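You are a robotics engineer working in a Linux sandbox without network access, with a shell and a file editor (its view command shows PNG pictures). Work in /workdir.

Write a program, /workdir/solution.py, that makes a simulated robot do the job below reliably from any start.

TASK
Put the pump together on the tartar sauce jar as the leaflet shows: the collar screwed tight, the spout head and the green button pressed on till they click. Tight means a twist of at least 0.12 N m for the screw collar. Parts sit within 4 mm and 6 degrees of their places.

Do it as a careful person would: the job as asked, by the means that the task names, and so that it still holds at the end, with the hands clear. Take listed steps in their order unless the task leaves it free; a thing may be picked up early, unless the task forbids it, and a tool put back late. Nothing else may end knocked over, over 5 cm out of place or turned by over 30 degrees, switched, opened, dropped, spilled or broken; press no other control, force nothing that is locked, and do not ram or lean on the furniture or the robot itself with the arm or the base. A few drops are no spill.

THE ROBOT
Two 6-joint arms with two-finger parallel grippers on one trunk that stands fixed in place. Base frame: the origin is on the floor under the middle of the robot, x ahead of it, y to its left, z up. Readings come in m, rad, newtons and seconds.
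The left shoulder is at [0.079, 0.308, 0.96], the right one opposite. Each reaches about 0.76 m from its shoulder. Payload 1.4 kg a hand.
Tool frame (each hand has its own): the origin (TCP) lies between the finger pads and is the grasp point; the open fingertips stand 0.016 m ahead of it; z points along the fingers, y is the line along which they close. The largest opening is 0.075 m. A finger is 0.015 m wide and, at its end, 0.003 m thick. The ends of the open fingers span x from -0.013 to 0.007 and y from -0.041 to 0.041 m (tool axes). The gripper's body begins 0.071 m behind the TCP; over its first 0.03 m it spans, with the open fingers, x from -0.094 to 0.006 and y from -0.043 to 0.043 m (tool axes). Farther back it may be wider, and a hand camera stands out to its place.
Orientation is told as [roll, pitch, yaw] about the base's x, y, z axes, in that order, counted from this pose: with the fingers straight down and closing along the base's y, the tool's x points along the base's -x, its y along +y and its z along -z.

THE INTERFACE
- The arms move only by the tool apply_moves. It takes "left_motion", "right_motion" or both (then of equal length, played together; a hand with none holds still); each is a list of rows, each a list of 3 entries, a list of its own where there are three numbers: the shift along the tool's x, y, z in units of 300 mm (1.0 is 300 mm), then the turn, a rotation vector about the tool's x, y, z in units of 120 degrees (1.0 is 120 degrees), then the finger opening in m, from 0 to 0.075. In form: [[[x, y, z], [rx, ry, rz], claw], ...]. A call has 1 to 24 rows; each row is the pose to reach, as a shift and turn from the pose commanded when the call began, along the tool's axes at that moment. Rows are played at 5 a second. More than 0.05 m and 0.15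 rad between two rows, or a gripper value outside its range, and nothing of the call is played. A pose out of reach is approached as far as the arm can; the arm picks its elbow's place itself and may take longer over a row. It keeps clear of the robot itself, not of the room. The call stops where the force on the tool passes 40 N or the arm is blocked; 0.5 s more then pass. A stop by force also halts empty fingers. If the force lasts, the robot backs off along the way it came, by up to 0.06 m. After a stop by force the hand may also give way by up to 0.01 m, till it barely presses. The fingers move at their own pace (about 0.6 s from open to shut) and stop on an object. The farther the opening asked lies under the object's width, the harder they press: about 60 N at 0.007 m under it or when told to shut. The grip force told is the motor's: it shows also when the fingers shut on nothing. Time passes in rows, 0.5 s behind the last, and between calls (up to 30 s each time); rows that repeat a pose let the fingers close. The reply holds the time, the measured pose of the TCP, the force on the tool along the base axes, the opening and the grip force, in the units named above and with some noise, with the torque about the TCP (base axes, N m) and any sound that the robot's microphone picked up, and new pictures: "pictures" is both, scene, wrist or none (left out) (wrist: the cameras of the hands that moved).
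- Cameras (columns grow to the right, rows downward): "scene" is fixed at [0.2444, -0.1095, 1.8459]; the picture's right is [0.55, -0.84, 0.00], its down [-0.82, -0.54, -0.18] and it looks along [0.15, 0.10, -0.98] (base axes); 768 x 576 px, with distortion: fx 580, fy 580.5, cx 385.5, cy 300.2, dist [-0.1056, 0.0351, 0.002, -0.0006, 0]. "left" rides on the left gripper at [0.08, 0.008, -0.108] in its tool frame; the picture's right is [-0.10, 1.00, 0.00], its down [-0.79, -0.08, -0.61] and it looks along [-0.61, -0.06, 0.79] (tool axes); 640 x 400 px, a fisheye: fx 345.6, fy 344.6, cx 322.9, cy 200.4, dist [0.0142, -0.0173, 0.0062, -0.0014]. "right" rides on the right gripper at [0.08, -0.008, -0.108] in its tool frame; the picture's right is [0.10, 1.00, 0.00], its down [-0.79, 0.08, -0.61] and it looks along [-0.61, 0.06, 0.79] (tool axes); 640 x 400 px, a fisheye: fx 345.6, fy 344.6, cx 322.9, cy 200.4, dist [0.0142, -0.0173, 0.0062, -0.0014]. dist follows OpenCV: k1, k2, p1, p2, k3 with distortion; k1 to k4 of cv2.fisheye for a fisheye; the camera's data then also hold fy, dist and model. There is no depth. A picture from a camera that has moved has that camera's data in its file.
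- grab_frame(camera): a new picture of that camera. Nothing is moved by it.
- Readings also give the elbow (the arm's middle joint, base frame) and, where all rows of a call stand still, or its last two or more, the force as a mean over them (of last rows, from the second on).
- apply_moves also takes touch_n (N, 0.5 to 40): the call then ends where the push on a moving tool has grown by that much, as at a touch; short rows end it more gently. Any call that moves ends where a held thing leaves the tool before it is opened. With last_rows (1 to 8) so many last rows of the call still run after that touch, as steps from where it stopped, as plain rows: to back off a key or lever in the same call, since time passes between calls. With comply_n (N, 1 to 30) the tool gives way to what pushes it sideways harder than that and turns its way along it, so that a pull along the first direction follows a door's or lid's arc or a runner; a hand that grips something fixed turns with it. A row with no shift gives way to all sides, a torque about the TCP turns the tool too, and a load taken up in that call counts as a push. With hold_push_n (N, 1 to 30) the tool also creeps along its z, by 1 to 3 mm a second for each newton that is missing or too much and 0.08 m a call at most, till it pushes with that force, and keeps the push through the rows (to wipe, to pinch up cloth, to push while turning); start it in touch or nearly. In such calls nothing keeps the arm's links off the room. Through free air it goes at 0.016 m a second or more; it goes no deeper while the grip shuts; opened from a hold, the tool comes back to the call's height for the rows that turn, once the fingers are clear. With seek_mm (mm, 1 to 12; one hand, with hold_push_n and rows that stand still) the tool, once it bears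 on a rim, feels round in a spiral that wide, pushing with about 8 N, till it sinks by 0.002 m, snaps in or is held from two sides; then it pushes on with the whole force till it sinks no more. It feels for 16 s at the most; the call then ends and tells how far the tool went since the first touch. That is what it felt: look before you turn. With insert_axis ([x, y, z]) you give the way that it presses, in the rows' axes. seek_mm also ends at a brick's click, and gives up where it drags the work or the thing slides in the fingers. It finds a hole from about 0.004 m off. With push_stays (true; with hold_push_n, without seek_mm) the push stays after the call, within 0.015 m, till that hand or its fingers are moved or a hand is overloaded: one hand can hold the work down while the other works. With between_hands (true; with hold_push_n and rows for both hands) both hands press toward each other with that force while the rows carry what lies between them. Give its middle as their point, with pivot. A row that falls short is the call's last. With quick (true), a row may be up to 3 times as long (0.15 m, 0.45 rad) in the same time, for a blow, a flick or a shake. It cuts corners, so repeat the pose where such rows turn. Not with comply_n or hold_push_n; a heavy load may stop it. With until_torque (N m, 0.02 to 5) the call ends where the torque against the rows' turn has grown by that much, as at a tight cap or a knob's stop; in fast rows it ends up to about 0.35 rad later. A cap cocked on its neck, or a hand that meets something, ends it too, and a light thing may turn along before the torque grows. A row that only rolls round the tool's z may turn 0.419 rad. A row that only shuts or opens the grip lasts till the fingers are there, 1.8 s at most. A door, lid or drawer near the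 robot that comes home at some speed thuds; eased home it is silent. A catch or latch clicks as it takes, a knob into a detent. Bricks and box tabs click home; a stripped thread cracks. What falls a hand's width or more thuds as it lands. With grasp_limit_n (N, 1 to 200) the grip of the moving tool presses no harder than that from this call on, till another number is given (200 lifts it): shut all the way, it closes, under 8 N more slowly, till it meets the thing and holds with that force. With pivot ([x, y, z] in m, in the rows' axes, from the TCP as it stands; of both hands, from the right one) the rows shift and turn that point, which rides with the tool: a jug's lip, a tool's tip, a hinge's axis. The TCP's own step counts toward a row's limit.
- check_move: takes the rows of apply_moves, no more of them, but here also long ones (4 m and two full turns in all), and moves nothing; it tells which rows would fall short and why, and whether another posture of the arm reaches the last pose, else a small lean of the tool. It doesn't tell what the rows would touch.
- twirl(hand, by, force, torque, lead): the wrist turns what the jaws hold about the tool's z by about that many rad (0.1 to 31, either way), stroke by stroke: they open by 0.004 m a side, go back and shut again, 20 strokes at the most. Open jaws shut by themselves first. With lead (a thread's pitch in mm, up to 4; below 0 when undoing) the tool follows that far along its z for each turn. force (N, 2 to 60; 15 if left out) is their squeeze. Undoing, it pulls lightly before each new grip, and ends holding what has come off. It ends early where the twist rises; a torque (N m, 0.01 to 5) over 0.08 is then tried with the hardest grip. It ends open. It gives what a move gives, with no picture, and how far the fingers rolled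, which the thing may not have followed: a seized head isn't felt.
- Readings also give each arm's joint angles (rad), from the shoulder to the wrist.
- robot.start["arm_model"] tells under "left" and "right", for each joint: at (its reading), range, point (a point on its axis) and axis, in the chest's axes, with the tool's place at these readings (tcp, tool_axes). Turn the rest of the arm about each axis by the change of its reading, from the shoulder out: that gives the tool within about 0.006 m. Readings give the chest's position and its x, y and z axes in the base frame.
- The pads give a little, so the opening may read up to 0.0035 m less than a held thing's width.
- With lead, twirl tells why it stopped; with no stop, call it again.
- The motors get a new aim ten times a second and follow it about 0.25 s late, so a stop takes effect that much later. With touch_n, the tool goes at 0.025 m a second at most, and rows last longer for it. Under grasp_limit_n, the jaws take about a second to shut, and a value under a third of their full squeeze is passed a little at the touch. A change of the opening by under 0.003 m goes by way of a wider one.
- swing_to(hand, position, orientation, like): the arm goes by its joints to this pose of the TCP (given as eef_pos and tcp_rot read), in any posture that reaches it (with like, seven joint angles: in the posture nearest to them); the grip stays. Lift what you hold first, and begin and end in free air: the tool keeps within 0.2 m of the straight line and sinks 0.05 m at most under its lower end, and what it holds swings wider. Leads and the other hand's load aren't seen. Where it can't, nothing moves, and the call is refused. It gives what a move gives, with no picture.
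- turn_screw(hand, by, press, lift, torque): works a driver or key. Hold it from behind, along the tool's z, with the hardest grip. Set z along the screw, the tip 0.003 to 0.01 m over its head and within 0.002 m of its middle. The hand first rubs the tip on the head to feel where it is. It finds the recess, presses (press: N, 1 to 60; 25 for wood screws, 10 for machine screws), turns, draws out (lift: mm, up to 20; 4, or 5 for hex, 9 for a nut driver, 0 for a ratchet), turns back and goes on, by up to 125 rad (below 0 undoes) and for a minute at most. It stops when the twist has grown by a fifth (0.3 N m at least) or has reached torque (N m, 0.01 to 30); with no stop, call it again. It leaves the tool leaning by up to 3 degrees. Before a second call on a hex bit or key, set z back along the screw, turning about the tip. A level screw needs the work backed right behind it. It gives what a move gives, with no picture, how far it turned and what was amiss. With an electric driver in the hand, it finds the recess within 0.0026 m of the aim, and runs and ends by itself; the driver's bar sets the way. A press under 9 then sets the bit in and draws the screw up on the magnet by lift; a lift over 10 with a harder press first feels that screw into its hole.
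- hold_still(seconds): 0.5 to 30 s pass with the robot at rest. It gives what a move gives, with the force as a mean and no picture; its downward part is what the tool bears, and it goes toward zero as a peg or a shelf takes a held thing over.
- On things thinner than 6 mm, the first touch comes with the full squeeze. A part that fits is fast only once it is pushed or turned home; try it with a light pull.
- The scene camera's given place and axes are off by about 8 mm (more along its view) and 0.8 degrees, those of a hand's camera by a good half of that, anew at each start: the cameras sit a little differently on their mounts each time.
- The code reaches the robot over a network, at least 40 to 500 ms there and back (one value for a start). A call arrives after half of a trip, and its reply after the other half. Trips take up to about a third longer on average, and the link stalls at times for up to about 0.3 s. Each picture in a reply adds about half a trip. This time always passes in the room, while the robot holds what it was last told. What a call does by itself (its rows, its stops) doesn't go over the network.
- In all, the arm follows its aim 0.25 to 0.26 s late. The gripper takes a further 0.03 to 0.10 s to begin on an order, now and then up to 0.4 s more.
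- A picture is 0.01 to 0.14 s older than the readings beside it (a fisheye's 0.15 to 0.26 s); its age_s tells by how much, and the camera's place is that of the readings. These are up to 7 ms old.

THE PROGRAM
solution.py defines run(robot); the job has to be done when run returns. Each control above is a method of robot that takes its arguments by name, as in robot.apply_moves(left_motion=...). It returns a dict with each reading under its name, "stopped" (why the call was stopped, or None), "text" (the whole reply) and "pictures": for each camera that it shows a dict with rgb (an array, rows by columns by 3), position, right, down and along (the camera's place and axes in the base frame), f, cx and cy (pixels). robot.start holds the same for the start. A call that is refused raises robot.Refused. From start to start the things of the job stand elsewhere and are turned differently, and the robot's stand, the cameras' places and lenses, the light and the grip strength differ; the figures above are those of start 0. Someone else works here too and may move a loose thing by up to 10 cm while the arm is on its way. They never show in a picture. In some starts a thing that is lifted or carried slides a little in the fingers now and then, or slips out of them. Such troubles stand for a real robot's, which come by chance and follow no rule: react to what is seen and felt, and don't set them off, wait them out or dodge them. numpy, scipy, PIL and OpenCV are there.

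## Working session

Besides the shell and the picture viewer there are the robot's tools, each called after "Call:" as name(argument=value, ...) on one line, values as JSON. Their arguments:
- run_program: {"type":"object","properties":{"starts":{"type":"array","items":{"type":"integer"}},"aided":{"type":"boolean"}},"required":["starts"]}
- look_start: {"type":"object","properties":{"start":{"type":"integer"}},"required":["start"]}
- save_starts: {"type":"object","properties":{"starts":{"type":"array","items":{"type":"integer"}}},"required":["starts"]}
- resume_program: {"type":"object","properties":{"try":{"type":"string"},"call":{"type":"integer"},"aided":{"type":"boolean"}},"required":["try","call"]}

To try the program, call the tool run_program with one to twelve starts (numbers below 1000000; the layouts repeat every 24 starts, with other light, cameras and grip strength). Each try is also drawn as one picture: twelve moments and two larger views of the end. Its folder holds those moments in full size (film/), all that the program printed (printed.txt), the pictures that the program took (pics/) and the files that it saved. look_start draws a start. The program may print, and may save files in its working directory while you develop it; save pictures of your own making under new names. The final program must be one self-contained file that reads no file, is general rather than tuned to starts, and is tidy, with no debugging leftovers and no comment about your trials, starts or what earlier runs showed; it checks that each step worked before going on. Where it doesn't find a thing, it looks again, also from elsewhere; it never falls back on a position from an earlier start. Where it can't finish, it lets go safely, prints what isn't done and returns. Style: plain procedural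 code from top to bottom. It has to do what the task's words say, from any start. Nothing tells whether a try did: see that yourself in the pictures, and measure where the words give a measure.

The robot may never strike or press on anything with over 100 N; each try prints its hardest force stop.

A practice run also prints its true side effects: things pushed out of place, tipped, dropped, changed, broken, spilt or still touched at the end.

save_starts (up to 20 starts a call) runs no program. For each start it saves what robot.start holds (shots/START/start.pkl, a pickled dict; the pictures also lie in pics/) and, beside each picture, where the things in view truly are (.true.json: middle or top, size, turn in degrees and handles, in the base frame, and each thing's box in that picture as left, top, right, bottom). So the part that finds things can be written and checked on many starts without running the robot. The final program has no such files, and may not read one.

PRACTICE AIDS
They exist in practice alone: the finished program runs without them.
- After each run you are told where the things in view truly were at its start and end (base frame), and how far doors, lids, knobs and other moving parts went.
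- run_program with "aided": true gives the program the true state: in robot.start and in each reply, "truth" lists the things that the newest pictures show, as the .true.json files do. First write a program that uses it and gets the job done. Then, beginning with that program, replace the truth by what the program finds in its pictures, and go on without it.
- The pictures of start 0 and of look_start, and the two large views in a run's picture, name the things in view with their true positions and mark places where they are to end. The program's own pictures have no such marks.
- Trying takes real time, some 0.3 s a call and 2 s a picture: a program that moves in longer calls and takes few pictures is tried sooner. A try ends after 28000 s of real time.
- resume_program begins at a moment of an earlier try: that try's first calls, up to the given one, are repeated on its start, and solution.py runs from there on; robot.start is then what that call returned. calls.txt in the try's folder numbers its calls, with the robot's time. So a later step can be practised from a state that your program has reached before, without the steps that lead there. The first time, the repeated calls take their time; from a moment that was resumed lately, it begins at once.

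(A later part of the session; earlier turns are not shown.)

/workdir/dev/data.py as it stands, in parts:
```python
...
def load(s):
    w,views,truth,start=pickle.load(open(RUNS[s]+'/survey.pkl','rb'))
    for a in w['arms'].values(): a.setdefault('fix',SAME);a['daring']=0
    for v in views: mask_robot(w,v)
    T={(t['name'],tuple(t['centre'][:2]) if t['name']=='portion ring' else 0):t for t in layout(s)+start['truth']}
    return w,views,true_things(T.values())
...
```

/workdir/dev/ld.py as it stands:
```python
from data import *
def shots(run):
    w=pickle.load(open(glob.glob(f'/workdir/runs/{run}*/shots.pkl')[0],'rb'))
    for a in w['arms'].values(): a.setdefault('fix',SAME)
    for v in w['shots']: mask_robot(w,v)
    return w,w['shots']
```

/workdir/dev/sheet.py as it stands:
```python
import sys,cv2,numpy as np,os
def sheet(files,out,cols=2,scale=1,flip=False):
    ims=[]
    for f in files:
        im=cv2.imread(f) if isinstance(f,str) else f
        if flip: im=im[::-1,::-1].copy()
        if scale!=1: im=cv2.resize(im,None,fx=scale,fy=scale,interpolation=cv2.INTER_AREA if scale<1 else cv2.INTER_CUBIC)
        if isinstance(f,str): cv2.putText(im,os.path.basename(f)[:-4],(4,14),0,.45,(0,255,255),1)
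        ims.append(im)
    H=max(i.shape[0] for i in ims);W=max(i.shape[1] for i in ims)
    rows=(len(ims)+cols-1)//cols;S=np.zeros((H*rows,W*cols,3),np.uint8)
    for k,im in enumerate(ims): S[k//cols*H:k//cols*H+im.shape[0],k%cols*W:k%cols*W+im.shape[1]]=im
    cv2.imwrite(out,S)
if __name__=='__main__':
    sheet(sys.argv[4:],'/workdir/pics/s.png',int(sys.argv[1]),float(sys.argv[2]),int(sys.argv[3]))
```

```bash
cd /workdir; cat src/60_act* src/65_jar*
```

```text
# ---------------------------------------------------------------- taking and setting down

def set_fingers(world, arm, opening, **options):
    arm["opening"] = opening
    return command(world, {arm["name"]: [arm["aim"]] * 2}, **options)


def view_slack(views):
    """How far off the views may be: little where the table's grain holds them."""
    return [freedom(*[.0006] * 3, *[.002] * 3) * (1 if view["ties"] >= 20 else 4) for view in views]


def grasp_freedom(arm):
    """How a held part may have shifted and turned between the pads."""
    thing, (position, axes) = arm["held"], tool_pose(arm)
    return freedom(.003, .001, .003, .015, .03 if thing["kind"] == "spring" else .06, .06 if thing["kind"] in UNROUND else .015, axes=axes, about=position + axes @ PINCH - thing["pose"][0])


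def sight(world, arm, thing, looseness):
    """Fits a thing to a new view from the hand, and the view to the things round it."""
    views, others = look(world, arm), lying(world, thing)
    near = [norm(middle_of(other) - thing["pose"][0]) < .35 and other["kind"] not in ("leaflet", "ball") and not other.get("lost") for other in others]
    anchors = [dict(other) for other, close in zip(others, near) if close and views[0]["ties"] < 40]
    before = thing["pose"], views[0]["pose"]  #DBG
    fit([thing] + anchors, [looseness] + [np.zeros((6, 0))] * len(anchors), views, [other for other, close in zip(others, near) if not close or not anchors],
        .008, view_slack(views))
    adopt(world, views)
    note("sight", thing["kind"], arm["name"], "score", thing["score"], thing["seen"], "moved", pose_error(thing["pose"], before[0]) * 1e3, "view", pose_error(views[0]["pose"], before[1]) * 1e3, [(t["kind"], round(float(t["score"]), 2), int(t["seen"])) for t in anchors if t["seen"] > 5])  #DBG
    views[0]["fitted"] = [dict(t) for t in world["things"]]  #DBG
    tell(world, thing["kind"])  #DBG


def over(arm, goal, drop):
    """The tool's pose from which a dip by drop ends at goal."""
    way = chain(arm, arm["q"])[1][:, 1]
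    return nudge(goal, way * drop / way[2])


def hover(world, arm, goal, above):
    """Brings the tool to the pose above, in a posture from which it can go on to goal."""
    low = solve(arm, goal)[0]
    travel(world, arm, solve(arm, above, low)[0], low)


def approach(thing, goal):
    """The pose from which the fingers come down on a thing; to the jar's wall they come along their own line."""
    slant = goal[1][..., 2] * [1, 1, 0] * .05 * (thing["kind"] == "jar")
    return raised((goal[0] - slant, goal[1]), lift_height(thing))


def draw_up(world, arm, least):
    """Raises the hand by at least so much, and on till it and what it holds are clear."""
    rises = np.arange(least, .18, .01)
    q, reached = solve(arm, raised(tool_pose(arm), rises), arm["q"])
    clear = room(lying(world), arm_balls(arm, q, arm["gap"], arm["held"])) > .003
    go_straight(world, arm, raised(tool_pose(arm), rises[(clear | ~reached).argmax()]), .006, free=False)


def reach_for(world, arm, thing, grip, opening):
    """Brings the open fingers round a thing, after a look whether it is still there."""
    kind, before = thing["kind"], thing["pose"]
    arm["opening"], stray, lean = opening, .004 if kind == "ball" else .0015, .03 if lean_of(before[1]) > .03 else .003
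    hover(world, arm, compose(before, grip), approach(thing, compose(before, grip)))
    sight(world, arm, thing, freedom(stray, stray, lean / 30, lean, lean, .02 * (kind in UNROUND), about=middle_of(thing) - before[0]))
    if thing["score"] < LEAST_SCORE or norm(thing["pose"][0] - before[0]) > 3 * stray + .001:
        lose(thing, f"the {kind} isn't where it was")
    goal = compose(thing["pose"], grip)
    go_straight(world, arm, over(arm, goal, .008), .008)
    if GRIPS.get(kind, [1])[0] < .002:
        settle(world, arm, over(arm, goal, .006), PINCH, (.002, .003, .04, .08), 4)
        dip(world, arm, tool_pose(arm)[0][2] - goal[0][2] + .003)
    else:
        settle(world, arm, raised(goal, .001), PINCH, (.002, .0013 if kind == "barrel" else .002, .04, .05), 6)
    note("reached", kind, pose_error(tool_pose(arm), goal) * 1e3, "F", arm["force"])  #DBG


def take(world, arm, thing, grip):
    """Grips a part and lifts it clear."""
    kind, (height, width, _) = thing["kind"], GRIPS[thing["kind"]]
    roomy = room(lying(world, thing), arm_balls(arm, solve(arm, raised(compose(thing["pose"], grip), .003))[0], width + .026)) > 0
    opening = min(width + (.024 if roomy else .014), WIDE)
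    world["last grip"] = arm["name"], kind, compose(thing["pose"], grip)[1]
    reach_for(world, arm, thing, grip, opening)
    set_fingers(world, arm, 0, grasp_limit_n=30)
    note("gripped", kind, arm["gap"], pose_error(tool_pose(arm), compose(thing["pose"], grip)) * 1e3, "F", arm["force"])  #DBG
    if not .65 * width < arm["gap"] < width + .003:
        set_fingers(world, arm, opening)
        lose(thing, f"the fingers missed the {kind}")
    position, axes = compose(invert(tool_pose(arm)), thing["pose"])
    middle, axes = spot((position, axes), height + .007) * [1, 0, 1], turn(np.cross(axes[:, 2], unit(axes[:, 2] * [1, 0, 1]))) @ axes
    arm["held"] = thing
    thing.update({"home": thing["pose"][0], "grasp": (middle - axes[:, 2] * (height + .007), axes), "least gap": min(arm["gap"], .03 if kind == "barrel" else 1) - .004})
    go_straight(world, arm, raised(tool_pose(arm), .015), .004, free=False)
    draw_up(world, arm, lift_height(thing) - .015)


def hold_pose(arm, place):
    """The tool's pose that brings what it holds to the place."""
    return compose(place, invert(arm["held"]["grasp"]))


def let_go(world, arm):
    """Opens the fingers a little and draws the hand up."""
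    thing, arm["held"] = arm["held"], None
    set_fingers(world, arm, min(arm["gap"] + .016, WIDE))
    if arm["gap"] < arm["opening"] - .004:
        note("FINGERS BLOCKED", arm["gap"], arm["opening"])  #DBG
        set_fingers(world, arm, max(arm["gap"] - .001, 0))
    draw_up(world, arm, lift_height(thing))


def set_down(world, arm, place):
    """Stands what the hand holds at the place."""
    thing = arm["held"]
    place = plan_place(world, arm, place, .04)
    hover(world, arm, hold_pose(arm, place), hold_pose(arm, raised(place, .04)))
    sight(world, arm, thing, grasp_freedom(arm) * (thing["kind"] != "ball"))
    thing["grasp"] = compose(invert(tool_pose(arm)), thing["pose"])
    goal = hold_pose(arm, place)
    go_straight(world, arm, over(arm, goal, .009), .008)
    settle(world, arm, over(arm, goal, .006), thing["grasp"][0], (.004, .003, .025, .1), 4)
    dip(world, arm, thing["pose"][0][2] - place[0][2] + .003)
    note("set down", thing["kind"], pose_error(thing["pose"], place) * 1e3, arm["force"])  #DBG
    thing["pose"] = np.r_[thing["pose"][0][:2], place[0][2]], turn(yaw_of(thing["pose"][1]) * UP)
    let_go(world, arm)


def put_aside(world, arm):
    """Stands what the hand holds back where it was, or else at the nearest free spot that it can reach."""
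    thing, things = arm["held"], lying(world)
    home = np.r_[thing["home"][:2], floor_height(things, thing["home"])]
    for position in [home] * int(home[2] < TABLE + .01) + free_spots(world, thing, things, [arm], 20):
        for yaw in np.arange(12) * np.pi / 6 if thing["kind"] == "spout" else (0,):
            place = position, turn((yaw_of(thing["pose"][1]) + yaw) * UP)
            if fits_in(world, thing, place, things) and best_turn(world, arm, place, .04) is not None:
                return set_down(world, arm, place)
    raise NoWay(f"no place to put the {thing['kind']} down")


def move_away(world, thing, ghosts):
    """Stands a part elsewhere, clear of the ghosts. Tells whether there was a way to."""
    cost, arm, grip, place = plan_shift(world, thing, pick_costs(world, thing, lying(world, thing)), lying(world, thing) + ghosts)
    note("CLEAR", thing["kind"], cost, thing["pose"][0], place and place[0])  #DBG
    if arm:
        take(world, arm, thing, grip)
        set_down(world, arm, place)
    return bool(arm)


def loose_parts(world, *but):
    return [thing for thing in lying(world, *but) if thing["kind"] in GRIPS and not thing.get("seated")]


def make_room(world, thing, cost):
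    """Stands the part elsewhere that does most to keep the hands from the thing, which costs so much to take. Tells whether it did."""
    near = [other for other in loose_parts(world, thing) if norm(other["pose"][0] - thing["pose"][0]) < .3]
    costs = [pick_costs(world, thing, lying(world, thing, other)).min() for other in near]
    for k in np.argsort(costs):
        ghosts = [dict(kind="jar", pose=(position, np.eye(3))) for position in (near[k]["pose"][0], thing["pose"][0])]
        if costs[k] < cost - 2 and move_away(world, near[k], ghosts):
            return True
    return False

# ---------------------------------------------------------------- bringing the jar within reach

PRINTED = .02


def label_side(world):
    """Which of the jar's sides bears the label; sides that haven't shown yet are looked at."""
    jar = named(world, "jar")
    for tries in range(9):
        prints = np.array([np.median(seen) if seen else np.nan for seen in jar["print"]])
        unseen = np.flatnonzero(np.isnan(prints))
        if (prints > PRINTED).any() or not len(unseen):
            return np.nanargmax(prints)
        if len(unseen) == 1:
            return unseen[0]
        outward = yaw_of(jar["pose"][1]) + (unseen[tries // 2 % len(unseen)] - 1) * np.pi / 2
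        arm = list(world["arms"].values())[tries % 2]
        park(world, other_arm(world, arm))
        if watch(world, arm, spot(jar["pose"], .07) + heading(outward) * .06, outward + np.pi, slopes=(.6, .4, .8), distances=(.18, .22, .28)):
            read_label(world, look(world, arm))
    raise Setback("the jar's label can't be seen")


def outline(jar, positions):
    """Points round the jar's foot, with the jar at each of the positions."""
    return positions[..., None, :] + (SHAPES["jar"][0]["points"][:48] + UP * .004) @ jar["pose"][1].T


def in_the_way(jar, goals, things, margin):
    """For each goal, which of the things the jar would come too near to on its way there."""
    ways = np.linspace(jar["pose"][0], goals, 9, axis=1)
    gone, found = norm(ways - jar["pose"][0]), []
    for thing in things:
        far = np.min([distance([thing], outline(jar, ways) * [1, 1, 0] + UP * height, within=.04) for height in (TABLE + .004, middle_of(thing)[2])], (0, 3))
        inside = distance([dict(jar, pose=(np.zeros(3), jar["pose"][1]))], middle_of(thing) - ways) < 0
        found.append((inside | (far < np.minimum(far[:, :1] - .002 + .12 * gone, margin))).any(1))
    return np.array(found).T


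def pump_ghost(jar, position, until):
    """The pump as it will be, with the jar at the position, when a part's turn has come; its spout may point to any side."""
    kinds = [kind for kind in PARTS[:PARTS.index(until)] if kind not in DROP_IN]
    return [dict(jar, pose=(position, jar["pose"][1]))] + [
        dict(kind=kind, pose=(position + UP * MOUNTS[kind][3], jar["pose"][1] @ turn(UP * side * np.pi / 2)))
        for kind in kinds for side in range(4 if kind == "spout" else 1)]


def hemmed_in(world, jar, goal):
    """The parts that are better taken away before the pump stands at goal, and the cost of those that then stay hard to take."""
    fixed, parts, cost = [thing for thing in lying(world, jar) if thing["kind"] not in GRIPS], [], 0
    for thing in [thing for thing in loose_parts(world) if norm(thing["pose"][0] - goal) < .19]:
        later = pick_costs(world, thing, fixed + pump_ghost(jar, goal, thing["kind"])).min()
        if later > 2.8:
            now = pick_costs(world, thing, fixed + [jar]).min()
            parts += [thing] * int(now < later - 1)
            cost += min(now + 1, later, 20) - 2.8 if min(now + 1, later) > 2.8 else 0
    return parts, cost


def spout_cost(world, jar, goal):
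    """How awkward it would be to press the spout on with the jar at goal."""
    seat = goal + UP * MOUNTS["spout"][3], jar["pose"][1] @ turn(UP * label_side(world) * np.pi / 2)
    things = [thing for thing in world["things"] if thing["kind"] == "leaflet"] + pump_ghost(jar, goal, "spout")
    return min((place_costs(arm, "spout", seat, .036, things) + grip_costs("spout")).min() for arm in world["arms"].values())


def jar_goal(world, jar):
    """The place between the boards that is best for working on the jar, counting the parts that have to make way, and those parts."""
    goals = np.vstack([jar["pose"][0], GRID[24:70:3, 100:200:3].reshape(-1, 3)])
    near, far = np.sort([norm(goals[:, :2] - arm["points"][0][:2]) for arm in world["arms"].values()], 0)
    cost = 60 * np.maximum(near - JAR_REACH, 0) + 20 * np.maximum(far - .52, 0) + 3 * norm(goals - goals[0]) + (norm(goals - goals[0]) > 0)
    cost[1:] += 200 * np.maximum(-inland(world, outline(jar, goals[1:])).min(-1), 0)
    goals, cost = goals[np.argsort(cost)[:250]], np.sort(cost)[:250]
    things = [thing for thing in lying(world, jar) if thing["kind"] != "leaflet"]
    weights = np.array([20 if "board" in thing["kind"] else 1.2 if thing["kind"] in ("ball", "spring", "lid") else .7 for thing in things])
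    blocking = in_the_way(jar, goals, things, .012)
    cost += (.9 * blocking + .1 * in_the_way(jar, goals, things, .025)) @ weights
    best = np.inf, None, None
    for _ in range(20):
        k = cost.argmin()
        if cost[k] >= best[0]:
            break
        hemmed, extra = hemmed_in(world, jar, goals[k])
        moved = blocking[k] | [any(thing is other for other in hemmed) for thing in things]
        total = cost[k] + extra + (moved & ~blocking[k]) @ weights + np.clip(spout_cost(world, jar, goals[k]) - 2.2, 0, 20)
        note("  goal", goals[k], cost[k], total, [thing["kind"] for thing in hemmed])  #DBG
        if total < best[0]:
            best = total, goals[k], [thing for thing, must in zip(things, moved) if must and thing["kind"] in GRIPS]
        cost[(norm(goals - goals[k]) < .02) & (norm(goals - jar["pose"][0]) > 0) | (np.arange(len(cost)) == k)] = np.inf
    note("jar goal", best[1], "from", jar["pose"][0], best[0], *np.sort([norm(best[1][:2] - arm["points"][0][:2]) for arm in world["arms"].values()]))  #DBG
    return best[1:]


def clear_way(world, jar, goal, parts):
    """Stands the parts elsewhere, and those that lean on the jar, the easiest first."""
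    ghosts = [dict(jar, pose=(position, jar["pose"][1])) for position in np.linspace(jar["pose"][0], goal, 4)[1:3]]
    parts = [thing for thing in loose_parts(world) if any(thing is other for other in parts)
             or lean_of(thing["pose"][1]) > .4 and distance([jar], edges(thing, UP)[0]).min() < .004]
    while parts:
        thing = parts.pop(np.argmin([pick_costs(world, thing, lying(world, thing)).min() for thing in parts]))
        if not move_away(world, thing, ghosts + pump_ghost(jar, goal, thing["kind"])) and in_the_way(jar, goal[None], [thing], .006).any():
            raise NoWay(f"the {thing['kind']} can't be taken out of the jar's way")


def wall_grips():
    """The tool's poses in the jar's own frame at which it pinches the middle of a wall, above the sauce."""
    yaw, tilt, side = (a.ravel() for a in np.meshgrid(np.arange(4) * np.pi / 2, np.radians([10, 20, 30, 38, 46, 54, 61]), [-1, 1]))
    axes = tool_axes(yaw, tilt)
    return heading(yaw + side * np.pi / 2) * .0505 + UP * (.105 + .006 * np.cos(tilt) + .007 * np.sin(tilt))[:, None] - axes @ PINCH, axes


def drag(world, jar, goal):
    """Draws the jar over the table by one of its walls."""
    arms, things, grips = list(world["arms"].values()), lying(world, jar), wall_grips()
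    costs = 0
    for position in np.linspace(jar["pose"][0], goal, 3):
        poses, around = compose((position, jar["pose"][1]), grips), things + [dict(jar, pose=(position - UP * .03, jar["pose"][1]))]
        costs += np.array([np.maximum(ease(arm, poses, (0,), .03, around), ease(arm, raised(approach(jar, poses), -.03), (.03,), .03, around)) for arm in arms])
    if not np.isfinite(costs.min()):
        raise NoWay("the jar is out of reach")
    index, k = np.unravel_index(costs.argmin(), costs.shape)
    arm = arms[index]
    note("DRAG", arm["name"], k, costs.min(1), jar["pose"][0], goal)  #DBG
    park(world, other_arm(world, arm))
    reach_for(world, arm, jar, (grips[0][k], grips[1][k]), .03)
    set_fingers(world, arm, 0, grasp_limit_n=60)
    start = tool_pose(arm)
    grasp, end, pull = compose(invert(start), jar["pose"]), start[0] + goal - jar["pose"][0], np.zeros(6)
    for _ in range(20):
        rest = end - tool_pose(arm)[0]
        if norm(rest[:2]) < .008:
            break
        step = rest * min(1, .03 / norm(rest))
        q = solve(arm, (tool_pose(arm)[0] + step * [1, 1, 0] + rest * UP, start[1]), arm["q"])[0]
        stopped = command(world, {arm["name"]: list(np.linspace(arm["aim"], q + pull, 5)[1:])})["stopped"]
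        pull = .9 * (arm["aim"] - arm["q"])
        note("  drag", rest * 1e3, pose_error(tool_pose(arm), (end, start[1])) * 1e3, "F", arm["force"], arm["gap"])  #DBG
        if stopped or norm(arm["force"][:2]) > 28:
            break
    command(world, {arm["name"]: list(np.linspace(arm["aim"], arm["q"], 4)[1:])})
    position, axes = compose(tool_pose(arm), grasp)
    jar["pose"] = np.r_[position[:2], TABLE], turn(yaw_of(axes) * UP)
    set_fingers(world, arm, .03)
    go_straight(world, arm, approach(jar, tool_pose(arm)), .008, free=False)
    sight(world, arm, jar, freedom(.005, .005, .0003, .001, .001, .06))
    if jar["score"] < LEAST_SCORE:
        lose(jar, "the jar isn't where it was drawn to")


def bring_jar(world):
    """Has the jar stand free where both arms can work on it."""
    for _ in range(3):
        jar = locate(world, "jar")
        goal, parts = jar_goal(world, jar)
        clear_way(world, jar, goal, parts)
        if norm(goal - jar["pose"][0]) < .015:
            return
        drag(world, jar, goal)
```

```bash
cd /workdir; cat src/70_mount* src/80_run*
```

```text
# ---------------------------------------------------------------- setting parts in

# How loosely each part sits: sideways, in height, in lean and in yaw.
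LOOSENESS = {"jar": (.0007, .0003, .001, .004), "lid": (.0007, .0004, .002, .005), "barrel": (.0005, .0004, .004, 0), "plunger": (.0005, .001, .03, 0),
             "collar": (.0005, .001, .01, 0), "ring": (.0005, .001, .02, 0), "spout": (.0007, .0007, .02, .03), "button": (.0007, .0007, .02, 0)}
STILL_THERE = .35
PITCH, THREAD = .003, .0094
TIGHT = .3


def seat_pose(world, kind):
    """Where a part is to be when it is let go."""
    jar, parts = named(world, "jar"), pump(world)
    axis = jar if kind == "lid" else named(world, "lid" if kind == "barrel" else "barrel")
    tops = [thing["pose"][0][2] + SHAPES[thing["kind"]][0]["high"] for thing in parts if kind == "ring" and thing["kind"] in ("collar", "ring")]
    height = max(tops) - .0005 if tops else jar["pose"][0][2] + MOUNTS[kind][3]
    yaw = yaw_of(jar["pose"][1]) + (label_side(world) * np.pi / 2 if kind == "spout" else 0)
    return np.r_[spot(axis["pose"], .12 * (axis["kind"] == "barrel"))[:2], height], turn(yaw * UP)


def mouth_pose(world, thing):
    """Where a part is when it just meets what it goes on or into, turned as near to its present yaw as it may be."""
    base, height, lead = MOUNTS[thing["kind"]][:3]
    yaw, period = yaw_of(thing["pose"][1]), GRIPS[thing["kind"]][2]
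    if period:
        yaw += wrap(yaw_of(seat_pose(world, thing["kind"])[1]) - yaw, period)
    return spot(named(world, base)["pose"], height) - UP * lead, turn(yaw * UP)


def rise_for(world, thing):
    """How far over its seat a part is clear of the pump."""
    return mouth_pose(world, thing)[0][2] + MOUNTS[thing["kind"]][2] + .022 - seat_pose(world, thing["kind"])[0][2]


def fetch(world, thing):
    """Has a hand take a part so that it can set it in. Where no grip is good for both, the part or one beside it is first stood elsewhere."""
    kind = thing["kind"]
    for tries in range(4):
        things = lying(world, thing)
        onward = [place_costs(arm, kind, seat_pose(world, kind), rise_for(world, thing), things) for arm in world["arms"].values()]
        picks = pick_costs(world, thing, things)
        cost, arm, grip = best_grip(world, kind, picks + onward)
        if tries < 2 and picks.min() > AWKWARD - 1 and make_room(world, thing, picks.min()):
            continue
        relay = plan_shift(world, thing, picks, things, onward) if cost > AWKWARD and tries < 3 else (np.inf,)
        note("FETCH", kind, cost, arm["name"], "shift", relay[0])  #DBG
        if not relay[0] < cost - 1:
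            break
        take(world, relay[1], thing, relay[2])
        set_down(world, relay[1], relay[3])
    if not np.isfinite(cost):
        raise NoWay(f"there is no way to take the {kind} to its place")
    take(world, arm, thing, grip)
    return arm


def measure(world, arm, thing, looseness, anew):
    """Fits a part and the pump to new views from both hands; anew, it reckons with the pump having shifted."""
    views, parts = look(world, arm, other_arm(world, arm)), [other for other in pump(world) if other is not thing and other["kind"] not in DROP_IN]
    freedoms = [freedom(*np.repeat(LOOSENESS[other["kind"]], (2, 1, 2, 1))) * (1 if anew else .25) for other in parts]
    before = [t["pose"] for t in [thing] + parts + views]  #DBG
    fit([thing] + parts, [looseness] + freedoms, views, lying(world, thing, *parts), .007 * anew, [slack * (1 if anew else .6) for slack in view_slack(views)])
    adopt(world, views)
    if arm["held"]:
        thing["grasp"] = compose(invert(tool_pose(arm)), thing["pose"])
    note("measure", *[f'{t.get("kind", t.get("name"))} {t.get("score", 0):.2f}/{t.get("seen", 0)} {pose_error(t["pose"], b) * 1e3}' for t, b in zip([thing] + parts + views, before)])  #DBG
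    for view in views: view["fitted"] = [dict(t) for t in world["things"]]  #DBG
    tell(world)  #DBG
    if np.average([other["score"] for other in parts], weights=[other["seen"] + 1 for other in parts]) < LEAST_SCORE:
        lose(named(world, "jar"), "the jar isn't where it was")
    if anew:
        read_label(world, views)


def line_up(world, arm):
    """Brings the held part to where a short dip takes it into the mouth. Returns its height over that."""
    thing = arm["held"]
    kind, marker = thing["kind"], (UP * MOUNTS[thing["kind"]][2], np.eye(3))
    within = np.array([MOUNTS[kind][4], .002, .03, .02 if GRIPS[kind][2] else .3])
    for count in range(7):
        measure(world, arm, thing, grasp_freedom(arm) * (kind != "ball") * (.4 if count else 1), count == 0)
        mouth = mouth_pose(world, thing)
        height = thing["pose"][0][2] - mouth[0][2]
        goal = over(arm, hold_pose(arm, mouth), np.clip(height, .0035, .0055))
        error = pose_error(compose(compose(goal, thing["grasp"]), marker), compose(thing["pose"], marker))
        note("line up", kind, count, error * 1e3, "height", height * 1e3)  #DBG
        if misfit(error, within) < 1 + .1 * count or count == 6:
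            return height
        if height > .012:
            go_straight(world, arm, over(arm, hold_pose(arm, mouth), .008), .008)
        settle(world, arm, goal, compose(thing["grasp"], marker)[0], within * .8)


def press(world, arm):
    """Presses the held part straight down, harder and harder till it clicks."""
    thing = arm["held"]
    set_fingers(world, arm, 0, grasp_limit_n=60)
    park(world, other_arm(world, arm))
    start = tool_pose(arm)
    for force in (5, 9, 14, 19, 24, 29, 33, 37):
        q = solve(arm, raised(start, tool_pose(arm)[0][2] - start[0][2]), arm["q"])[0]
        aim = q - force * point_jacobian(arm, thing["pose"][0])[2] / JOINT_STIFFNESS
        reply = command(world, {arm["name"]: [(arm["aim"] + aim) / 2, aim, aim]})
        note("  press", force, pose_error(tool_pose(arm), start) * 1e3, "F", arm["force"], reply[arm["name"] + "_ft_torque"], arm["gap"])  #DBG
        if thing.get("seated") or reply["stopped"]:
            break
    command(world, {arm["name"]: list(np.linspace(arm["aim"], arm["q"], 4)[1:])})
    note("  unloaded", pose_error(tool_pose(arm), start) * 1e3, "F", arm["force"], "height", (thing["pose"][0][2] - TABLE) * 1e3)  #DBG


def rub(world, arm, goal):
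    """Leads the held part round in a small spiral while it presses lightly toward goal, so that it finds the mouth."""
    angles, radii = np.arange(20) * np.pi / 4, np.r_[np.linspace(.001, .003, 18), .001, 0]
    shifts = np.c_[heading(angles), np.outer(7 * np.sin(angles / 2), UP)] * radii[:, None]
    go_along(world, arm, list(solve(arm, hold_pose(arm, nudge(goal, shifts)), arm["q"])[0]), free=False)


def enter(world, arm):
    """Takes the held part over the pump and dips it in, or presses it on; where it stays on a rim, it is lifted and lined up again."""
    thing, watcher = arm["held"], other_arm(world, arm)
    kind, rise = thing["kind"], rise_for(world, thing)
    seat = plan_place(world, arm, seat_pose(world, kind), rise)
    hover(world, arm, hold_pose(arm, seat), hold_pose(arm, raised(seat, rise)))
    for count in range(4):
        if (not count or parked(watcher)) and not watch(world, watcher, mouth_pose(world, thing)[0] + UP * .005, drop=rise + .01):
            raise NoWay("the other hand's camera has no view of the work")
        height = line_up(world, arm)
        if kind == "ball":
            return
        mouth = mouth_pose(world, thing)
        probe = min(mouth[0][2] - seat_pose(world, kind)[0][2], .012)
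        sunk = mouth[0][2] - (.002 if kind in SNAP_ON else .55 * probe)
        dip(world, arm, height + probe + .002)
        note("dipped", kind, pose_error(thing["pose"], mouth) * 1e3, "F", arm["force"])  #DBG
        if thing["pose"][0][2] > sunk and not thing.get("seated"):
            rub(world, arm, raised(mouth, -probe))
            note("  RUBBED", kind, pose_error(thing["pose"], mouth) * 1e3, "F", arm["force"])  #DBG
        if thing["pose"][0][2] < sunk and not thing.get("seated"):
            if kind not in SNAP_ON:
                return
            press(world, arm)
        if thing.get("seated"):
            return
        go_straight(world, arm, hold_pose(arm, raised(mouth, .007)), .004, free=False)
    raise Setback(f"the {kind} doesn't go in")


def wobble(world, arm, goal, lean):
    """Leads the held part round in a cone about the mouth while it presses lightly toward goal, which levers a caught edge off the rim."""
    base, height = MOUNTS[arm["held"]["kind"]][:2]
    pivot = spot(named(world, base)["pose"], height)
    leans = heading(np.arange(15) * np.pi / 5) * lean * np.r_[.5, np.ones(12), .5, 0][:, None]
    go_along(world, arm, list(solve(arm, hold_pose(arm, compose((pivot, turn(leans)), (goal[0] - pivot, goal[1]))), arm["q"])[0]), free=False)


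def lower(world, arm):
    """Slides the held part down to its seat, in short steps at first; where it catches, it is wobbled free."""
    thing, step, lean = arm["held"], .008, .05
    seat = seat_pose(world, thing["kind"])[0], mouth_pose(world, thing)[1]
    for _ in range(14):
        height, lag = thing["pose"][0][2] - seat[0][2], arm["lag"].copy()
        if height < .008:
            if thing["kind"] != "spring":
                dip(world, arm, max(height, 0) + .003)
            note("touched", thing["kind"], pose_error(thing["pose"], seat) * 1e3, "F", arm["force"])  #DBG
            return
        goal = raised(seat, max(height - step, .003))
        go_straight(world, arm, hold_pose(arm, goal), .005)
        error, step = pose_error(thing["pose"], goal), min(2 * step, .025)
        note("  lowered", thing["kind"], height * 1e3, error * 1e3, "F", arm["force"], (arm["aim"] - arm["q"]) * 1e3)  #DBG
        if error[2] > .0045 and goal[0][2] + error[2] - seat[0][2] > .008:
            if lean > .1:
                break
            arm["lag"] = lag
            wobble(world, arm, raised(goal, error[2] - .006), lean)
            note("  WOBBLED", lean, pose_error(thing["pose"], raised(goal, error[2])) * 1e3, "F", arm["force"])  #DBG
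            step, lean = .008, lean + .015
    raise Setback(f"the {thing['kind']} doesn't slide down")


def check_seat(world, arm, thing, sunk=0.0):
    """Looks whether a part that has been let go sits as it should; one that is fast already can't be set in anew."""
    kind = thing["kind"]
    thing["pose"] = seat_pose(world, kind)[0] - UP * sunk, mouth_pose(world, thing)[1]
    if parked(other_arm(world, arm)):
        watch(world, other_arm(world, arm), middle_of(thing))
    measure(world, arm, thing, freedom(.001, .001, .003, .03, .03, .03 * (kind in UNROUND)), True)
    error = pose_error(thing["pose"], (seat_pose(world, kind)[0] - UP * sunk, mouth_pose(world, thing)[1]))
    note("SEAT", kind, thing["score"], error * 1e3, "height", (thing["pose"][0][2] - TABLE) * 1e3)  #DBG
    missing, askew = thing["score"] < LEAST_SCORE, misfit(error, np.array([.0045, .004, .1, .1])) > 1
    if thing.get("seated") and (missing or askew):
        world["flaws"].append(f"the {kind} doesn't seem to sit right")
    elif missing:
        lose(thing, f"the {kind} isn't at its place")
    elif askew:
        raise Setback(f"the {kind} doesn't sit right")
    thing["seated"] = True


def check_drop(world, arm, thing):
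    """Looks whether a part that has been let go at the barrel's mouth has dropped in, out of sight."""
    measure(world, arm, thing, freedom(.001, .001, .003, .03, .03, 0), True)
    note("DROP", thing["kind"], thing["score"], thing["seen"])  #DBG
    if thing["score"] > STILL_THERE:
        raise Setback(f"the {thing['kind']} is caught at the barrel's mouth")
    thing.update(seated=True, pose=raised(named(world, "barrel")["pose"], .02))


def mount(world, kind, count):
    """Sets a part of the kind in, so that count of them are."""
    if sum(thing["kind"] == kind for thing in pump(world)) >= count:
        return
    locate(world, "jar")
    arm = next((arm for arm in world["arms"].values() if arm["held"]), None) or fetch(world, locate(world, kind))
    thing = arm["held"]
    checkpoint(world, kind + "_taken")  #DBG
    enter(world, arm)
    if kind not in SNAP_ON + ("ball",):
        lower(world, arm)
    let_go(world, arm)
    (check_drop if kind in DROP_IN else check_seat)(world, arm, thing)


def screw_path(arm, axis, start, angles):
    """The joint angles that take the tool from start down the thread, clockwise by each of the angles."""
    angles = np.reshape(angles, (-1, 1))
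    return list(solve(arm, compose((axis - UP * PITCH * angles / 2 / np.pi, turn(-angles * UP)), (start[0] - axis, start[1])))[0])


def holds_twist(world, arm, axis):
    """Twists the gripped collar on by small steps, and tells whether it stands up to the twist that makes it tight."""
    for _ in range(8):
        step = screw_path(arm, axis, tool_pose(arm), .025)[0] - solve(arm, tool_pose(arm), arm["q"])[0]
        twist = command(world, {arm["name"]: [arm["aim"] + step] * 3})[arm["name"] + "_ft_torque"][2]
        note("  twist", twist, yaw_of(tool_pose(arm)[1]) * 1e3, arm["force"])  #DBG
        if twist > TIGHT:
            break
    command(world, {arm["name"]: [arm["q"]] * 2})
    return twist > TIGHT


def tighten(world):
    """Screws the collar on, stroke by stroke, till the twist tells that it is tight."""
    collar, arms = named(world, "collar"), list(world["arms"].values())
    collar["pose"] = collar["pose"][0], np.eye(3)
    costs = [ease(arm, compose(collar["pose"], grips("collar")), (0, .02), WIDE - .004, lying(world)) + grip_costs("collar") for arm in arms]
    above = [ease(arm, compose(collar["pose"], grips("collar")), (lift_height(collar),), WIDE, lying(world)) for arm in arms]
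    cost, arm, grip = best_grip(world, "collar", np.max([np.roll(costs, steps, 1) for steps in range(7)], 0) + .3 * np.array(above))
    if not np.isfinite(cost):
        raise NoWay("the collar can't be reached to turn it")
    park(world, other_arm(world, arm))
    reach_for(world, arm, collar, grip, WIDE)
    axis, tight = collar["pose"][0], False
    start = compose((axis, np.eye(3)), grip)
    for stroke in range(18):
        set_fingers(world, arm, 0, grasp_limit_n=15)
        if not .045 < arm["gap"] < .056:
            raise Setback("the fingers missed the collar")
        held = tool_pose(arm)
        reply = follow(world, {arm["name"]: screw_path(arm, axis, raised(held, -.001), np.linspace(0, np.pi / 2, 14)[1:])}, free=False, until_torque=.2)
        turned = -turn_vector(tool_pose(arm)[1] @ held[1].T)[2]
        note("stroke", stroke, turned, "from", pose_error(held, start) * 1e3, "F", arm["force"], reply[arm["name"] + "_ft_torque"], arm["gap"])  #DBG
        tight = reply["stopped"] and holds_twist(world, arm, axis)
        set_fingers(world, arm, WIDE)
        if tight:
            break
        start = raised(start, -PITCH * turned / 2 / np.pi)
        go_along(world, arm, screw_path(arm, axis, start, np.linspace(turned, 0, int(turned / .13) + 2)[1:]))
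    draw_up(world, arm, .05)
    if not tight:
        raise Setback("the collar doesn't get tight")
    check_seat(world, arm, collar, THREAD)

# ---------------------------------------------------------------- the job

PATIENCE = 8


def look_over(world):
    """Calibrates the arms and finds what there is on the table."""
    scene = new_view(world, "scene", world["robot"].start["pictures"]["scene"])
    for arm in world["arms"].values():
        swing(world, arm, solve(arm, (np.array([.3, .42 * arm["side"], 1.0]), tool_axes(0., .1)))[0])
    views = look_round(world)
    register(world, [scene], .01)
    survey(world, views + [scene])
    if any(thing["kind"] == "jar" for thing in world["things"]):
        read_label(world, views + [scene])


def find_the_rest(world):
    """Searches for the things that haven't shown yet; what still doesn't is searched for again when its turn comes."""
    for kind in dict.fromkeys(["jar"] + PARTS):
        for _ in range(max(PARTS.count(kind), 1) - sum(thing["kind"] == kind for thing in world["things"])):
            with suppress(Setback):
                search(world, kind)


def find_again(world, thing):
    """Finds a lost thing. A part that was lost over the pump may well have dropped into its place."""
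    kind, arm = thing["kind"], min(world["arms"].values(), key=parked)
    if kind != "jar" and norm((thing["pose"][0] - locate(world, "jar")["pose"][0])[:2]) < (.006 if kind in DROP_IN else .015):
        thing["lost"] = False
        with suppress(Setback):
            (check_drop if kind in DROP_IN else check_seat)(world, arm, thing)
    if thing["lost"]:
        search(world, kind, thing)


def recover(world, keep_hold):
    """Gets back to where a step can begin: the hands clear, empty unless they are to keep hold, and all things' places known."""
    for arm in world["arms"].values():
        if arm["held"] and arm["held"].get("seated"):
            let_go(world, arm)
        set_fingers(world, arm, arm["opening"] if arm["held"] else max(arm["opening"], min(arm["gap"] + .016, WIDE)))
        check_hold(arm)
        if not parked(arm):
            draw_up(world, arm, .04)
    for thing in sorted(world["things"], key=lambda thing: thing["kind"] != "jar"):
        if thing.get("lost"):
            find_again(world, thing)
    for arm in world["arms"].values():
        if arm["held"] and not keep_hold:
            put_aside(world, arm)


def persist(world, step, *arguments):
    """Does a step, and after a setback does it again: with another grip, and with smaller margins where there was no way."""
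    world.update({"elbow room": 0.0, "tried": []})
    patience, daring = PATIENCE, 0
    for attempt in range(PATIENCE):
        for arm in world["arms"].values():
            arm["daring"] = min(daring, 2)
        try:
            if attempt:
                recover(world, step is mount and attempt % 2)
            world.pop("last grip", None)
            return step(world, *arguments)
        except world["troubles"] as trouble:
            print(f"Setback: {trouble}.")
            note("SETBACK", trouble, "" if isinstance(trouble, Setback) else __import__("traceback").format_exc())  #DBG
            if "last grip" in world:
                world["tried"].append(world.pop("last grip"))
            daring += isinstance(trouble, NoWay)
            patience -= 4 if isinstance(trouble, NotFound) else 1
            if patience <= 0:
                raise Setback(str(trouble)) from trouble


def stand_back(world):
    """Leaves the hands empty and clear of the work, as far as can be."""
    for arm in world["arms"].values():
        for step in (put_aside, let_go, park):
            try:
                if step is park or arm["held"] and not (step is put_aside and arm["held"].get("seated")):
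                    step(world, arm)
            except world["troubles"] as trouble:
                print(f"Setback: {trouble}.")


def run(robot):
    robot = Counted(robot)  #DBG
    world = new_world(robot)
    steps = [("looking the table over", look_over), ("finding all parts", find_the_rest), ("drawing the jar near", bring_jar)]
    for index, kind in enumerate(PARTS):
        steps.append((f"setting the {kind} in", mount, kind, PARTS[:index + 1].count(kind)))
        if kind == "collar":
            steps.append(("screwing the collar tight", tighten))
    try:
        while steps:
            persist(world, *steps[0][1:])
            checkpoint(world, steps[0][0].replace(" ", "_"))  #DBG
            steps.pop(0)
        print("The pump is together" + "".join(f", but {flaw}" for flaw in world["flaws"]) + ".")
    except Setback:
        print("Not done: " + ", ".join(step[0] for step in steps) + ".")
    finally:
        dump_shots(world)  #DBG
        stand_back(world)
```

```bash
cd /workdir; cat dev/dbg.py; cat dev/a1.py; ls runs/030_start68; grep -n "SETBACK" runs/030_start68/notes.txt
```

```text
import time as _time, pickle as _pickle, os as _os
np.set_printoptions(suppress=True, precision=2, linewidth=200)
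_LOG = None
def note(*a):
    global _LOG
    if _os.environ.get("NOTE_STDOUT"):
        print(*[round(float(x), 4) if isinstance(x, (float, np.floating)) else x for x in a]); return
    if _LOG is None: _LOG = open("notes.txt", "a")
    print(*[round(float(x), 4) if isinstance(x, (float, np.floating)) else x for x in a], file=_LOG, flush=True)
def dump(name, thing):
    _pickle.dump(thing, open(name + ".pkl", "wb"))
def bare(world):
    return {k: v for k, v in world.items() if k not in ("robot", "reply", "troubles")}
def resume(robot, path):
    got = _pickle.load(open("/workdir/runs/" + path + ".pkl", "rb"))
    world = got[0] if isinstance(got, tuple) else got
    world["robot"] = Counted(robot, world.get("n", 0))
    for a in world["arms"].values(): a.setdefault("fix", SAME); a.setdefault("astray", False); a["daring"] = 0
    world["elbow room"] = 0.0; world.setdefault("flaws", []); world["tried"] = []; world["troubles"] = (Setback, robot.Refused); world.setdefault("front", find_front(world["marks"]))
    take_readings(world, robot.start)
    return world
import signal as _signal
def _late(*a): raise TimeoutError("watchdog")
def watchdog(real=1200, cpu=300):
    _signal.signal(_signal.SIGALRM, _late); _signal.alarm(real)
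    _signal.signal(_signal.SIGPROF, _late); _signal.setitimer(_signal.ITIMER_PROF, cpu)
if "/runs/" in _os.getcwd(): watchdog()

CALL_LIMIT = [420]
class Counted:
    def __init__(s, robot, n=0): s._r, s.n, s.start, s.Refused = robot, n, robot.start, robot.Refused
    def __getattr__(s, k):
        f = getattr(s._r, k)
        def g(**a):
            s.n += 1
            if s.n > CALL_LIMIT[0]: raise TimeoutError("too many calls")
            r = f(**a)
            if "/runs/" in _os.getcwd():
                known = ("left_", "right_", "chest ", "t:", "truth")
                extra = [l for l in r.get("text", "").split("\n") if l.strip() and not l.startswith(known)]
                with open("texts.txt", "a") as out: print(s.n, k, r.get("t"), {x: y for x, y in a.items() if "motion" not in x and k != "swing_to"}, [len(y) for x, y in a.items() if "motion" in x], " | ".join(extra)[:400], file=out)
            return r
        return g
def checkpoint(world, tag):
    n = getattr(world["robot"], "n", 0)
    note("CHECKPOINT", tag, "call", n, "t", world["reply"]["t"], "cpu", _time.process_time())
    if "/runs/" in _os.getcwd(): dump(f"cp{n}_{tag}", dict({k: v for k, v in bare(world).items() if k not in ("shots", "log", "views")}, n=n))
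def dump_shots(world):
    keep = ("rgb", "pose", "name", "f", "fy", "cx", "cy", "dist", "model", "arms", "q", "play", "gap", "truth", "fitted", "ties", "t", "given", "aim")
    dump("shots", dict(bare(world), views=None, shots=[{k: v[k] for k in keep if k in v} for v in world.get("shots", [])]))
KIND={'steel sauce jar':'jar','square jar lid':'lid','pump barrel':'barrel','valve ball':'ball','pump spring':'spring','pump plunger':'plunger','portion ring':'ring','screw collar':'collar','spout head':'spout','push button':'button','grey pump board':'pump board','grey spout board':'spout board'}
def tell(world, *kinds):
    r = world["reply"]
    if r.get("truth"): note("   truth", [(KIND[t["name"]], t["centre"], t["foot_top_z"], t["tilt"], t["yaw"]) for t in r.get("truth", []) if t["name"] in KIND and (KIND[t["name"]] in kinds or not kinds and t["centre"][2] > .79)])

def heard(reply):
    text = reply.get("text", "")
    lines = [l for l in text.split("\n") if any(w in l.lower() for w in ("click", "sound", "thud", "crack", "heard", "microphone"))]
    if lines: note("HEARD", reply["t"], lines)
import sys,pickle,glob
from core import *
def cp(run,pat):
    f=sorted(glob.glob('/workdir/runs/%s*/cp*%s*.pkl'%(run,pat)))[0];w=pickle.load(open(f,'rb'));return w
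if __name__=='__main__':
    w=cp('022_start48','setting_the_barrel')
    for t in w['things']: print(t['kind'],t['pose'][0]*1e3,np.degrees(yaw_of(t['pose'][1])))
    ball=named(w,'ball');things=lying(w,ball)
    for t in things: print(t['kind'],distance([t],middle_of(ball)[None],within=.1)*1e3)
    for a in w['arms'].values():
        print(a['name'],pick_costs(a,ball,things).min(), place_costs(a,'ball',seat_pose(w,'ball'),rise_for(w,ball),things).min())
    w=cp('022_start57','finding_all')
    for t in w['things']: print(t['kind'],t['pose'][0]*1e3,np.degrees(yaw_of(t['pose'][1])))
    jar=named(w,'jar');g=wall_grips();things=[t for t in lying(w,jar) if t['kind']!='collar']
    for p in np.linspace(jar['pose'][0],[.41,-.03,.74],3):
        for a in w['arms'].values():
            print(p,a['name'],ease(a,compose((p,jar['pose'][1]),g),(0,.045),.03,things+[dict(jar,pose=(p-UP*.03,jar['pose'][1]))]).min(),ease(a,compose((p,jar['pose'][1]),g),(0,),.03,[]).min())
calls.txt
cp100_setting_the_barrel_in.pkl
cp108_ball_taken.pkl
cp124_setting_the_ball_in.pkl
cp12_finding_all_parts.pkl
cp12_looking_the_table_over.pkl
cp135_spring_taken.pkl
cp153_setting_the_spring_in.pkl
cp161_plunger_taken.pkl
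cp35_drawing_the_jar_near.pkl
cp43_lid_taken.pkl
cp68_setting_the_lid_in.pkl
cp75_barrel_taken.pkl
film
film.png
notes.txt
pics
printed.txt
shots.pkl
solution.py
texts.txt
263:SETBACK the plunger slipped out of the fingers 
357:SETBACK the plunger can't be found 
```

```bash
cd /workdir; awk '/SETBACK/{f=1} f' runs/030_start68/notes.txt | grep -v nudge | sed 's/  */ /g; s/\[ /[/g; s/ \]/]/g' | cut -c1-220 | head -70
```

```text
SETBACK the plunger slipped out of the fingers 
watch right -0.4 0.9 0.26 -1.8592
REGAIN right [0.66 4.02 -42.36 45.76 -0.29 -0.51]
travel right 0 spare 0.01 ends [35. 35.] rows 6
 look right 37 ties 91 [-0.39 0.3 -0.29 2.41 -1.32 -1.45] t 402.3
watch right 1.2 0.9 0.26 -1.8628
travel right 0 spare 0.01 ends [35. 35.] rows 16
 look right 38 ties 105 [1.06 0.12 0.53 -4.71 -3.83 2.66] t 408.4
travel right 0 spare 0.01 ends [35. 35.] rows 16
watch left -1.4 0.7 0.26 -1.2801
travel left 6 spare 0.002 ends [35. 26.37] rows 28
 look left 39 ties 50 [0.13 -0.88 0.29 3.58 -4.32 -3.84] t 421.8
watch left -0.4 0.7 0.26 -1.0043
travel left 0 spare 0.0039 ends [15.8 35.] rows 11
 look left 40 ties 61 [0.49 0.05 -1.58 7.62 0.13 -0.37] t 426.5
travel left 2 spare 0.01 ends [35. 35.] rows 31
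find plunger [(0.4, np.float64(0.12), 0)] [512.11 -115.63 747.29]
watch left -1.0 0.9 0.26 -1.8715
travel left 0 spare 0.01 ends [35. 35.] rows 14
 look left 41 ties 52 [0.07 -0.09 0.85 -1.18 -3.94 -0.69] t 442.8
watch left 0.8 0.9 0.26 -1.8594
travel left 0 spare 0.01 ends [35. 35.] rows 18
 look left 42 ties 47 [-0.02 -0.24 0.14 -4.86 -1.56 2.59] t 449.3
travel left 0 spare 0.01 ends [35. 35.] rows 13
watch right 0.8 0.7 0.36 1.1437
travel right 0 spare 0.01 ends [35. 35.] rows 30
 look right 43 ties 12 [0.41 -0.41 -0.33 -6.36 0.36 -1.34] t 462.2
watch right 1.4 0.7 0.36 -0.0986
travel right 0 spare 0.01 ends [35. 35.] rows 7
 look right 44 ties 21 [0.77 -0.57 -0.85 -4.72 -0.8 -0.76] t 466.1
travel right 0 spare 0.01 ends [35. 35.] rows 28
find plunger [(0.4, np.float64(0.09), 0)] [513.63 -112.15 747.25]
watch left -1.4 0.7 0.36 -0.1247
travel left 0 spare 0.01 ends [35. 35.] rows 28
 look left 45 ties 124 [0.14 -0.07 -0.6 5.68 -5.17 -2.56] t 485.0
watch left -0.8 0.7 0.36 0.9994
travel left 0 spare 0.01 ends [35. 35.] rows 7
 look left 46 ties 86 [0.19 0.65 -0.78 8.31 -0.68 0.46] t 488.9
travel left 0 spare 0.0092 ends [35. 35.] rows 30
watch right -0.8 0.9 0.26 -1.8633
travel right 0 spare 0.01 ends [35. 35.] rows 13
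 look right 47 ties 118 [-0.39 -0.62 0.47 4.36 -4.07 -2.8] t 501.9
watch right 1.0 0.9 0.26 -1.8632
travel right 0 spare 0.01 ends [35. 35.] rows 18
 look right 48 ties 85 [0.46 0.36 0.93 -0.17 -2.85 2.96] t 508.1
travel right 0 spare 0.01 ends [35. 35.] rows 13
find plunger [(0.4, np.float64(0.11), 0)] [511.96 -116.51 747.65]
watch left -0.8 0.7 0.3 -0.0278
travel left 0 spare 0.01 ends [35. 35.] rows 18
 look left 49 ties 39 [0.16 0.38 0.66 3.06 -3.05 1.24] t 520.4
watch left 0.2 0.9 0.26 -1.8781
travel left 1 spare 0.002 ends [25.86 20.85] rows 14
 look left 50 ties 47 [0.04 0.44 -0.08 0.52 -2.73 0.98] t 526.0
travel left 3 spare 0.007 ends [16.81 35.] rows 26
watch right -0.2 0.9 0.26 -1.8852
travel right 4 spare 0.002 ends [35. 18.45] rows 27
 look right 51 ties 38 [-0.22 0.03 -0.48 -2. 1.11 -0.33] t 542.5
watch right 1.6 0.9 0.26 -1.8564
travel right 1 spare 0.0027 ends [17.69 31.47] rows 21
 look right 52 ties 25 [0.14 0.38 -0.38 -1.72 0.39 0.12] t 549.5
travel right 0 spare 0.01 ends [29.82 35.] rows 21
find plunger [(0.4, np.float64(0.11), 0)] [512.06 -116.06 747.37]
watch left -1.0 0.7 0.26 -1.5384
travel left 0 spare 0.01 ends [35. 35.] rows 18
 look left 53 ties 38 [0.15 -0.93 0.53 -2.44 -2.23 -2.39] t 564.7
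watch left 0.4 0.7 0.26 -1.5109
travel left 0 spare 0.0022 ends [35. 33.59] rows 15
 look left 54 ties 28 [-0.04 -0.82 0.56 -4.38 -2.71 0.36] t 570.3
travel left 0 spare 0.01 ends [29.58 35.] rows 21
find plunger [(0.4, np.float64(0.11), 0)] [512.06 -116.06 747.37]
```

```bash
cd /workdir/dev; cat vw.py; cat data.py | head -40; cat > s1.py <<'E'
import pickle,sys
from core import *
w=pickle.load(open('/workdir/runs/030_start68/shots.pkl','rb'))
ims=[w['shots'][k]['rgb'] for k in (37,38,39,40)]
from PIL import Image
Image.fromarray(np.vstack([np.hstack(ims[:2]),np.hstack(ims[2:])])).save('/workdir/tmp_a.png')
E
timeout 100 python3 s1.py
```

```text
import sys
from ld import *
from sheet import sheet
run=sys.argv[1]; idx=[int(i) for i in sys.argv[2].split(',')]; kind=sys.argv[3]; h=float(sys.argv[4]); half=int(sys.argv[5]) if len(sys.argv)>5 else 90
draw=len(sys.argv)>6
w,vs=shots(run)
ims=[]
for i in idx:
    v=vs[i]; ts=[t for t in v.get('fitted',w['things']) if t['kind']==kind]
    t=ts[-1]
    p=project(v,spot(t['pose'],h)); 
    S=4
    im=cv2.resize(v['rgb'][...,::-1],None,fx=S,fy=S,interpolation=cv2.INTER_CUBIC)
    if draw:
        for th in v.get('fitted',[]):
            if th['kind'] in sys.argv[6].split(','):
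                pts,_=edges(th,v['pose'][0]); px,sh=in_sight(v,pts,placed(thing_solids(v['fitted'])+v['solids']))
                for q in px[sh]: cv2.circle(im,tuple(np.round((q+.5)*S-.5).astype(int)),2,(0,0,255),-1)
    im=cv2.copyMakeBorder(im,half*S,half*S,half*S,half*S,cv2.BORDER_CONSTANT)
    x,y=np.clip(np.round(p*S).astype(int),0,[640*S-1,400*S-1])
    ims.append(im[y:y+2*half*S,x:x+2*half*S].copy())
sheet(ims,'/workdir/pics/s.png',min(len(ims),3),540/(2*half*4),1)
import glob,pickle,os
from core import *
from lay import layout
from sheet import sheet
KIND={'steel sauce jar':'jar','square jar lid':'lid','pump barrel':'barrel','valve ball':'ball','pump spring':'spring','pump plunger':'plunger','portion ring':'ring','screw collar':'collar','spout head':'spout','push button':'button','grey pump board':'pump board','grey spout board':'spout board'}
RUNS={int(d.split('start')[1])%24:d for d in glob.glob('/workdir/runs/006_*')+glob.glob('/workdir/runs/01[23]_*')}
def true_things(T):
    out=[]
    for t in T:
        k=KIND.get(t['name'])
        if not k: continue
        R=turn([0,0,np.radians(t['yaw'])+(np.pi/2 if 'board' in k else 0)]);c=np.array(t['centre'],float);c[2]=t['foot_top_z'][0]
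        if k=='spout': c=c+R@[.038,0,0]
        out.append(dict(kind=k,pose=(c,R),tilt=t['tilt'] if k!='ball' else 0,name=t['name'],centre=np.array(t['centre'])))
    return out
def load(s):
    w,views,truth,start=pickle.load(open(RUNS[s]+'/survey.pkl','rb'))
    for a in w['arms'].values(): a.setdefault('fix',SAME);a['daring']=0
    for v in views: mask_robot(w,v)
    T={(t['name'],tuple(t['centre'][:2]) if t['name']=='portion ring' else 0):t for t in layout(s)+start['truth']}
    return w,views,true_things(T.values())
def overlay(v,things,centre,half,size=300,others=()):
    p=project(v,np.array(centre));k=size/(2*half)
    M=np.array([[-k,0,size/2+k*p[0]],[0,-k,size/2+k*p[1]]])
    im=cv2.warpAffine(v['rgb'][...,::-1].copy(),M,(size,size),flags=cv2.INTER_CUBIC)
    for t in things:
        P,_=edges(t,v['pose'][0]);px,ok=in_sight(v,P,placed(thing_solids(list(things)+list(others))+v['solids']))
        for q in px[ok]@M[:,:2].T+M[:,2]: cv2.circle(im,tuple(np.round(q*16).astype(int)),16,(0,0,255),-1,cv2.LINE_AA,4)
    return im

def true_world(s):
    w,views,_=load(s);W=pickle.load(open(RUNS[s]+'/world.pkl','rb'));T=[]
    for t in W['things']:
        if not any(o['kind']==t['kind'] and norm(o['pose'][0]-t['pose'][0])<.01 for o in T): T.append(t)
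    w['tried']=[];w['things']=[];return w,views,T
```

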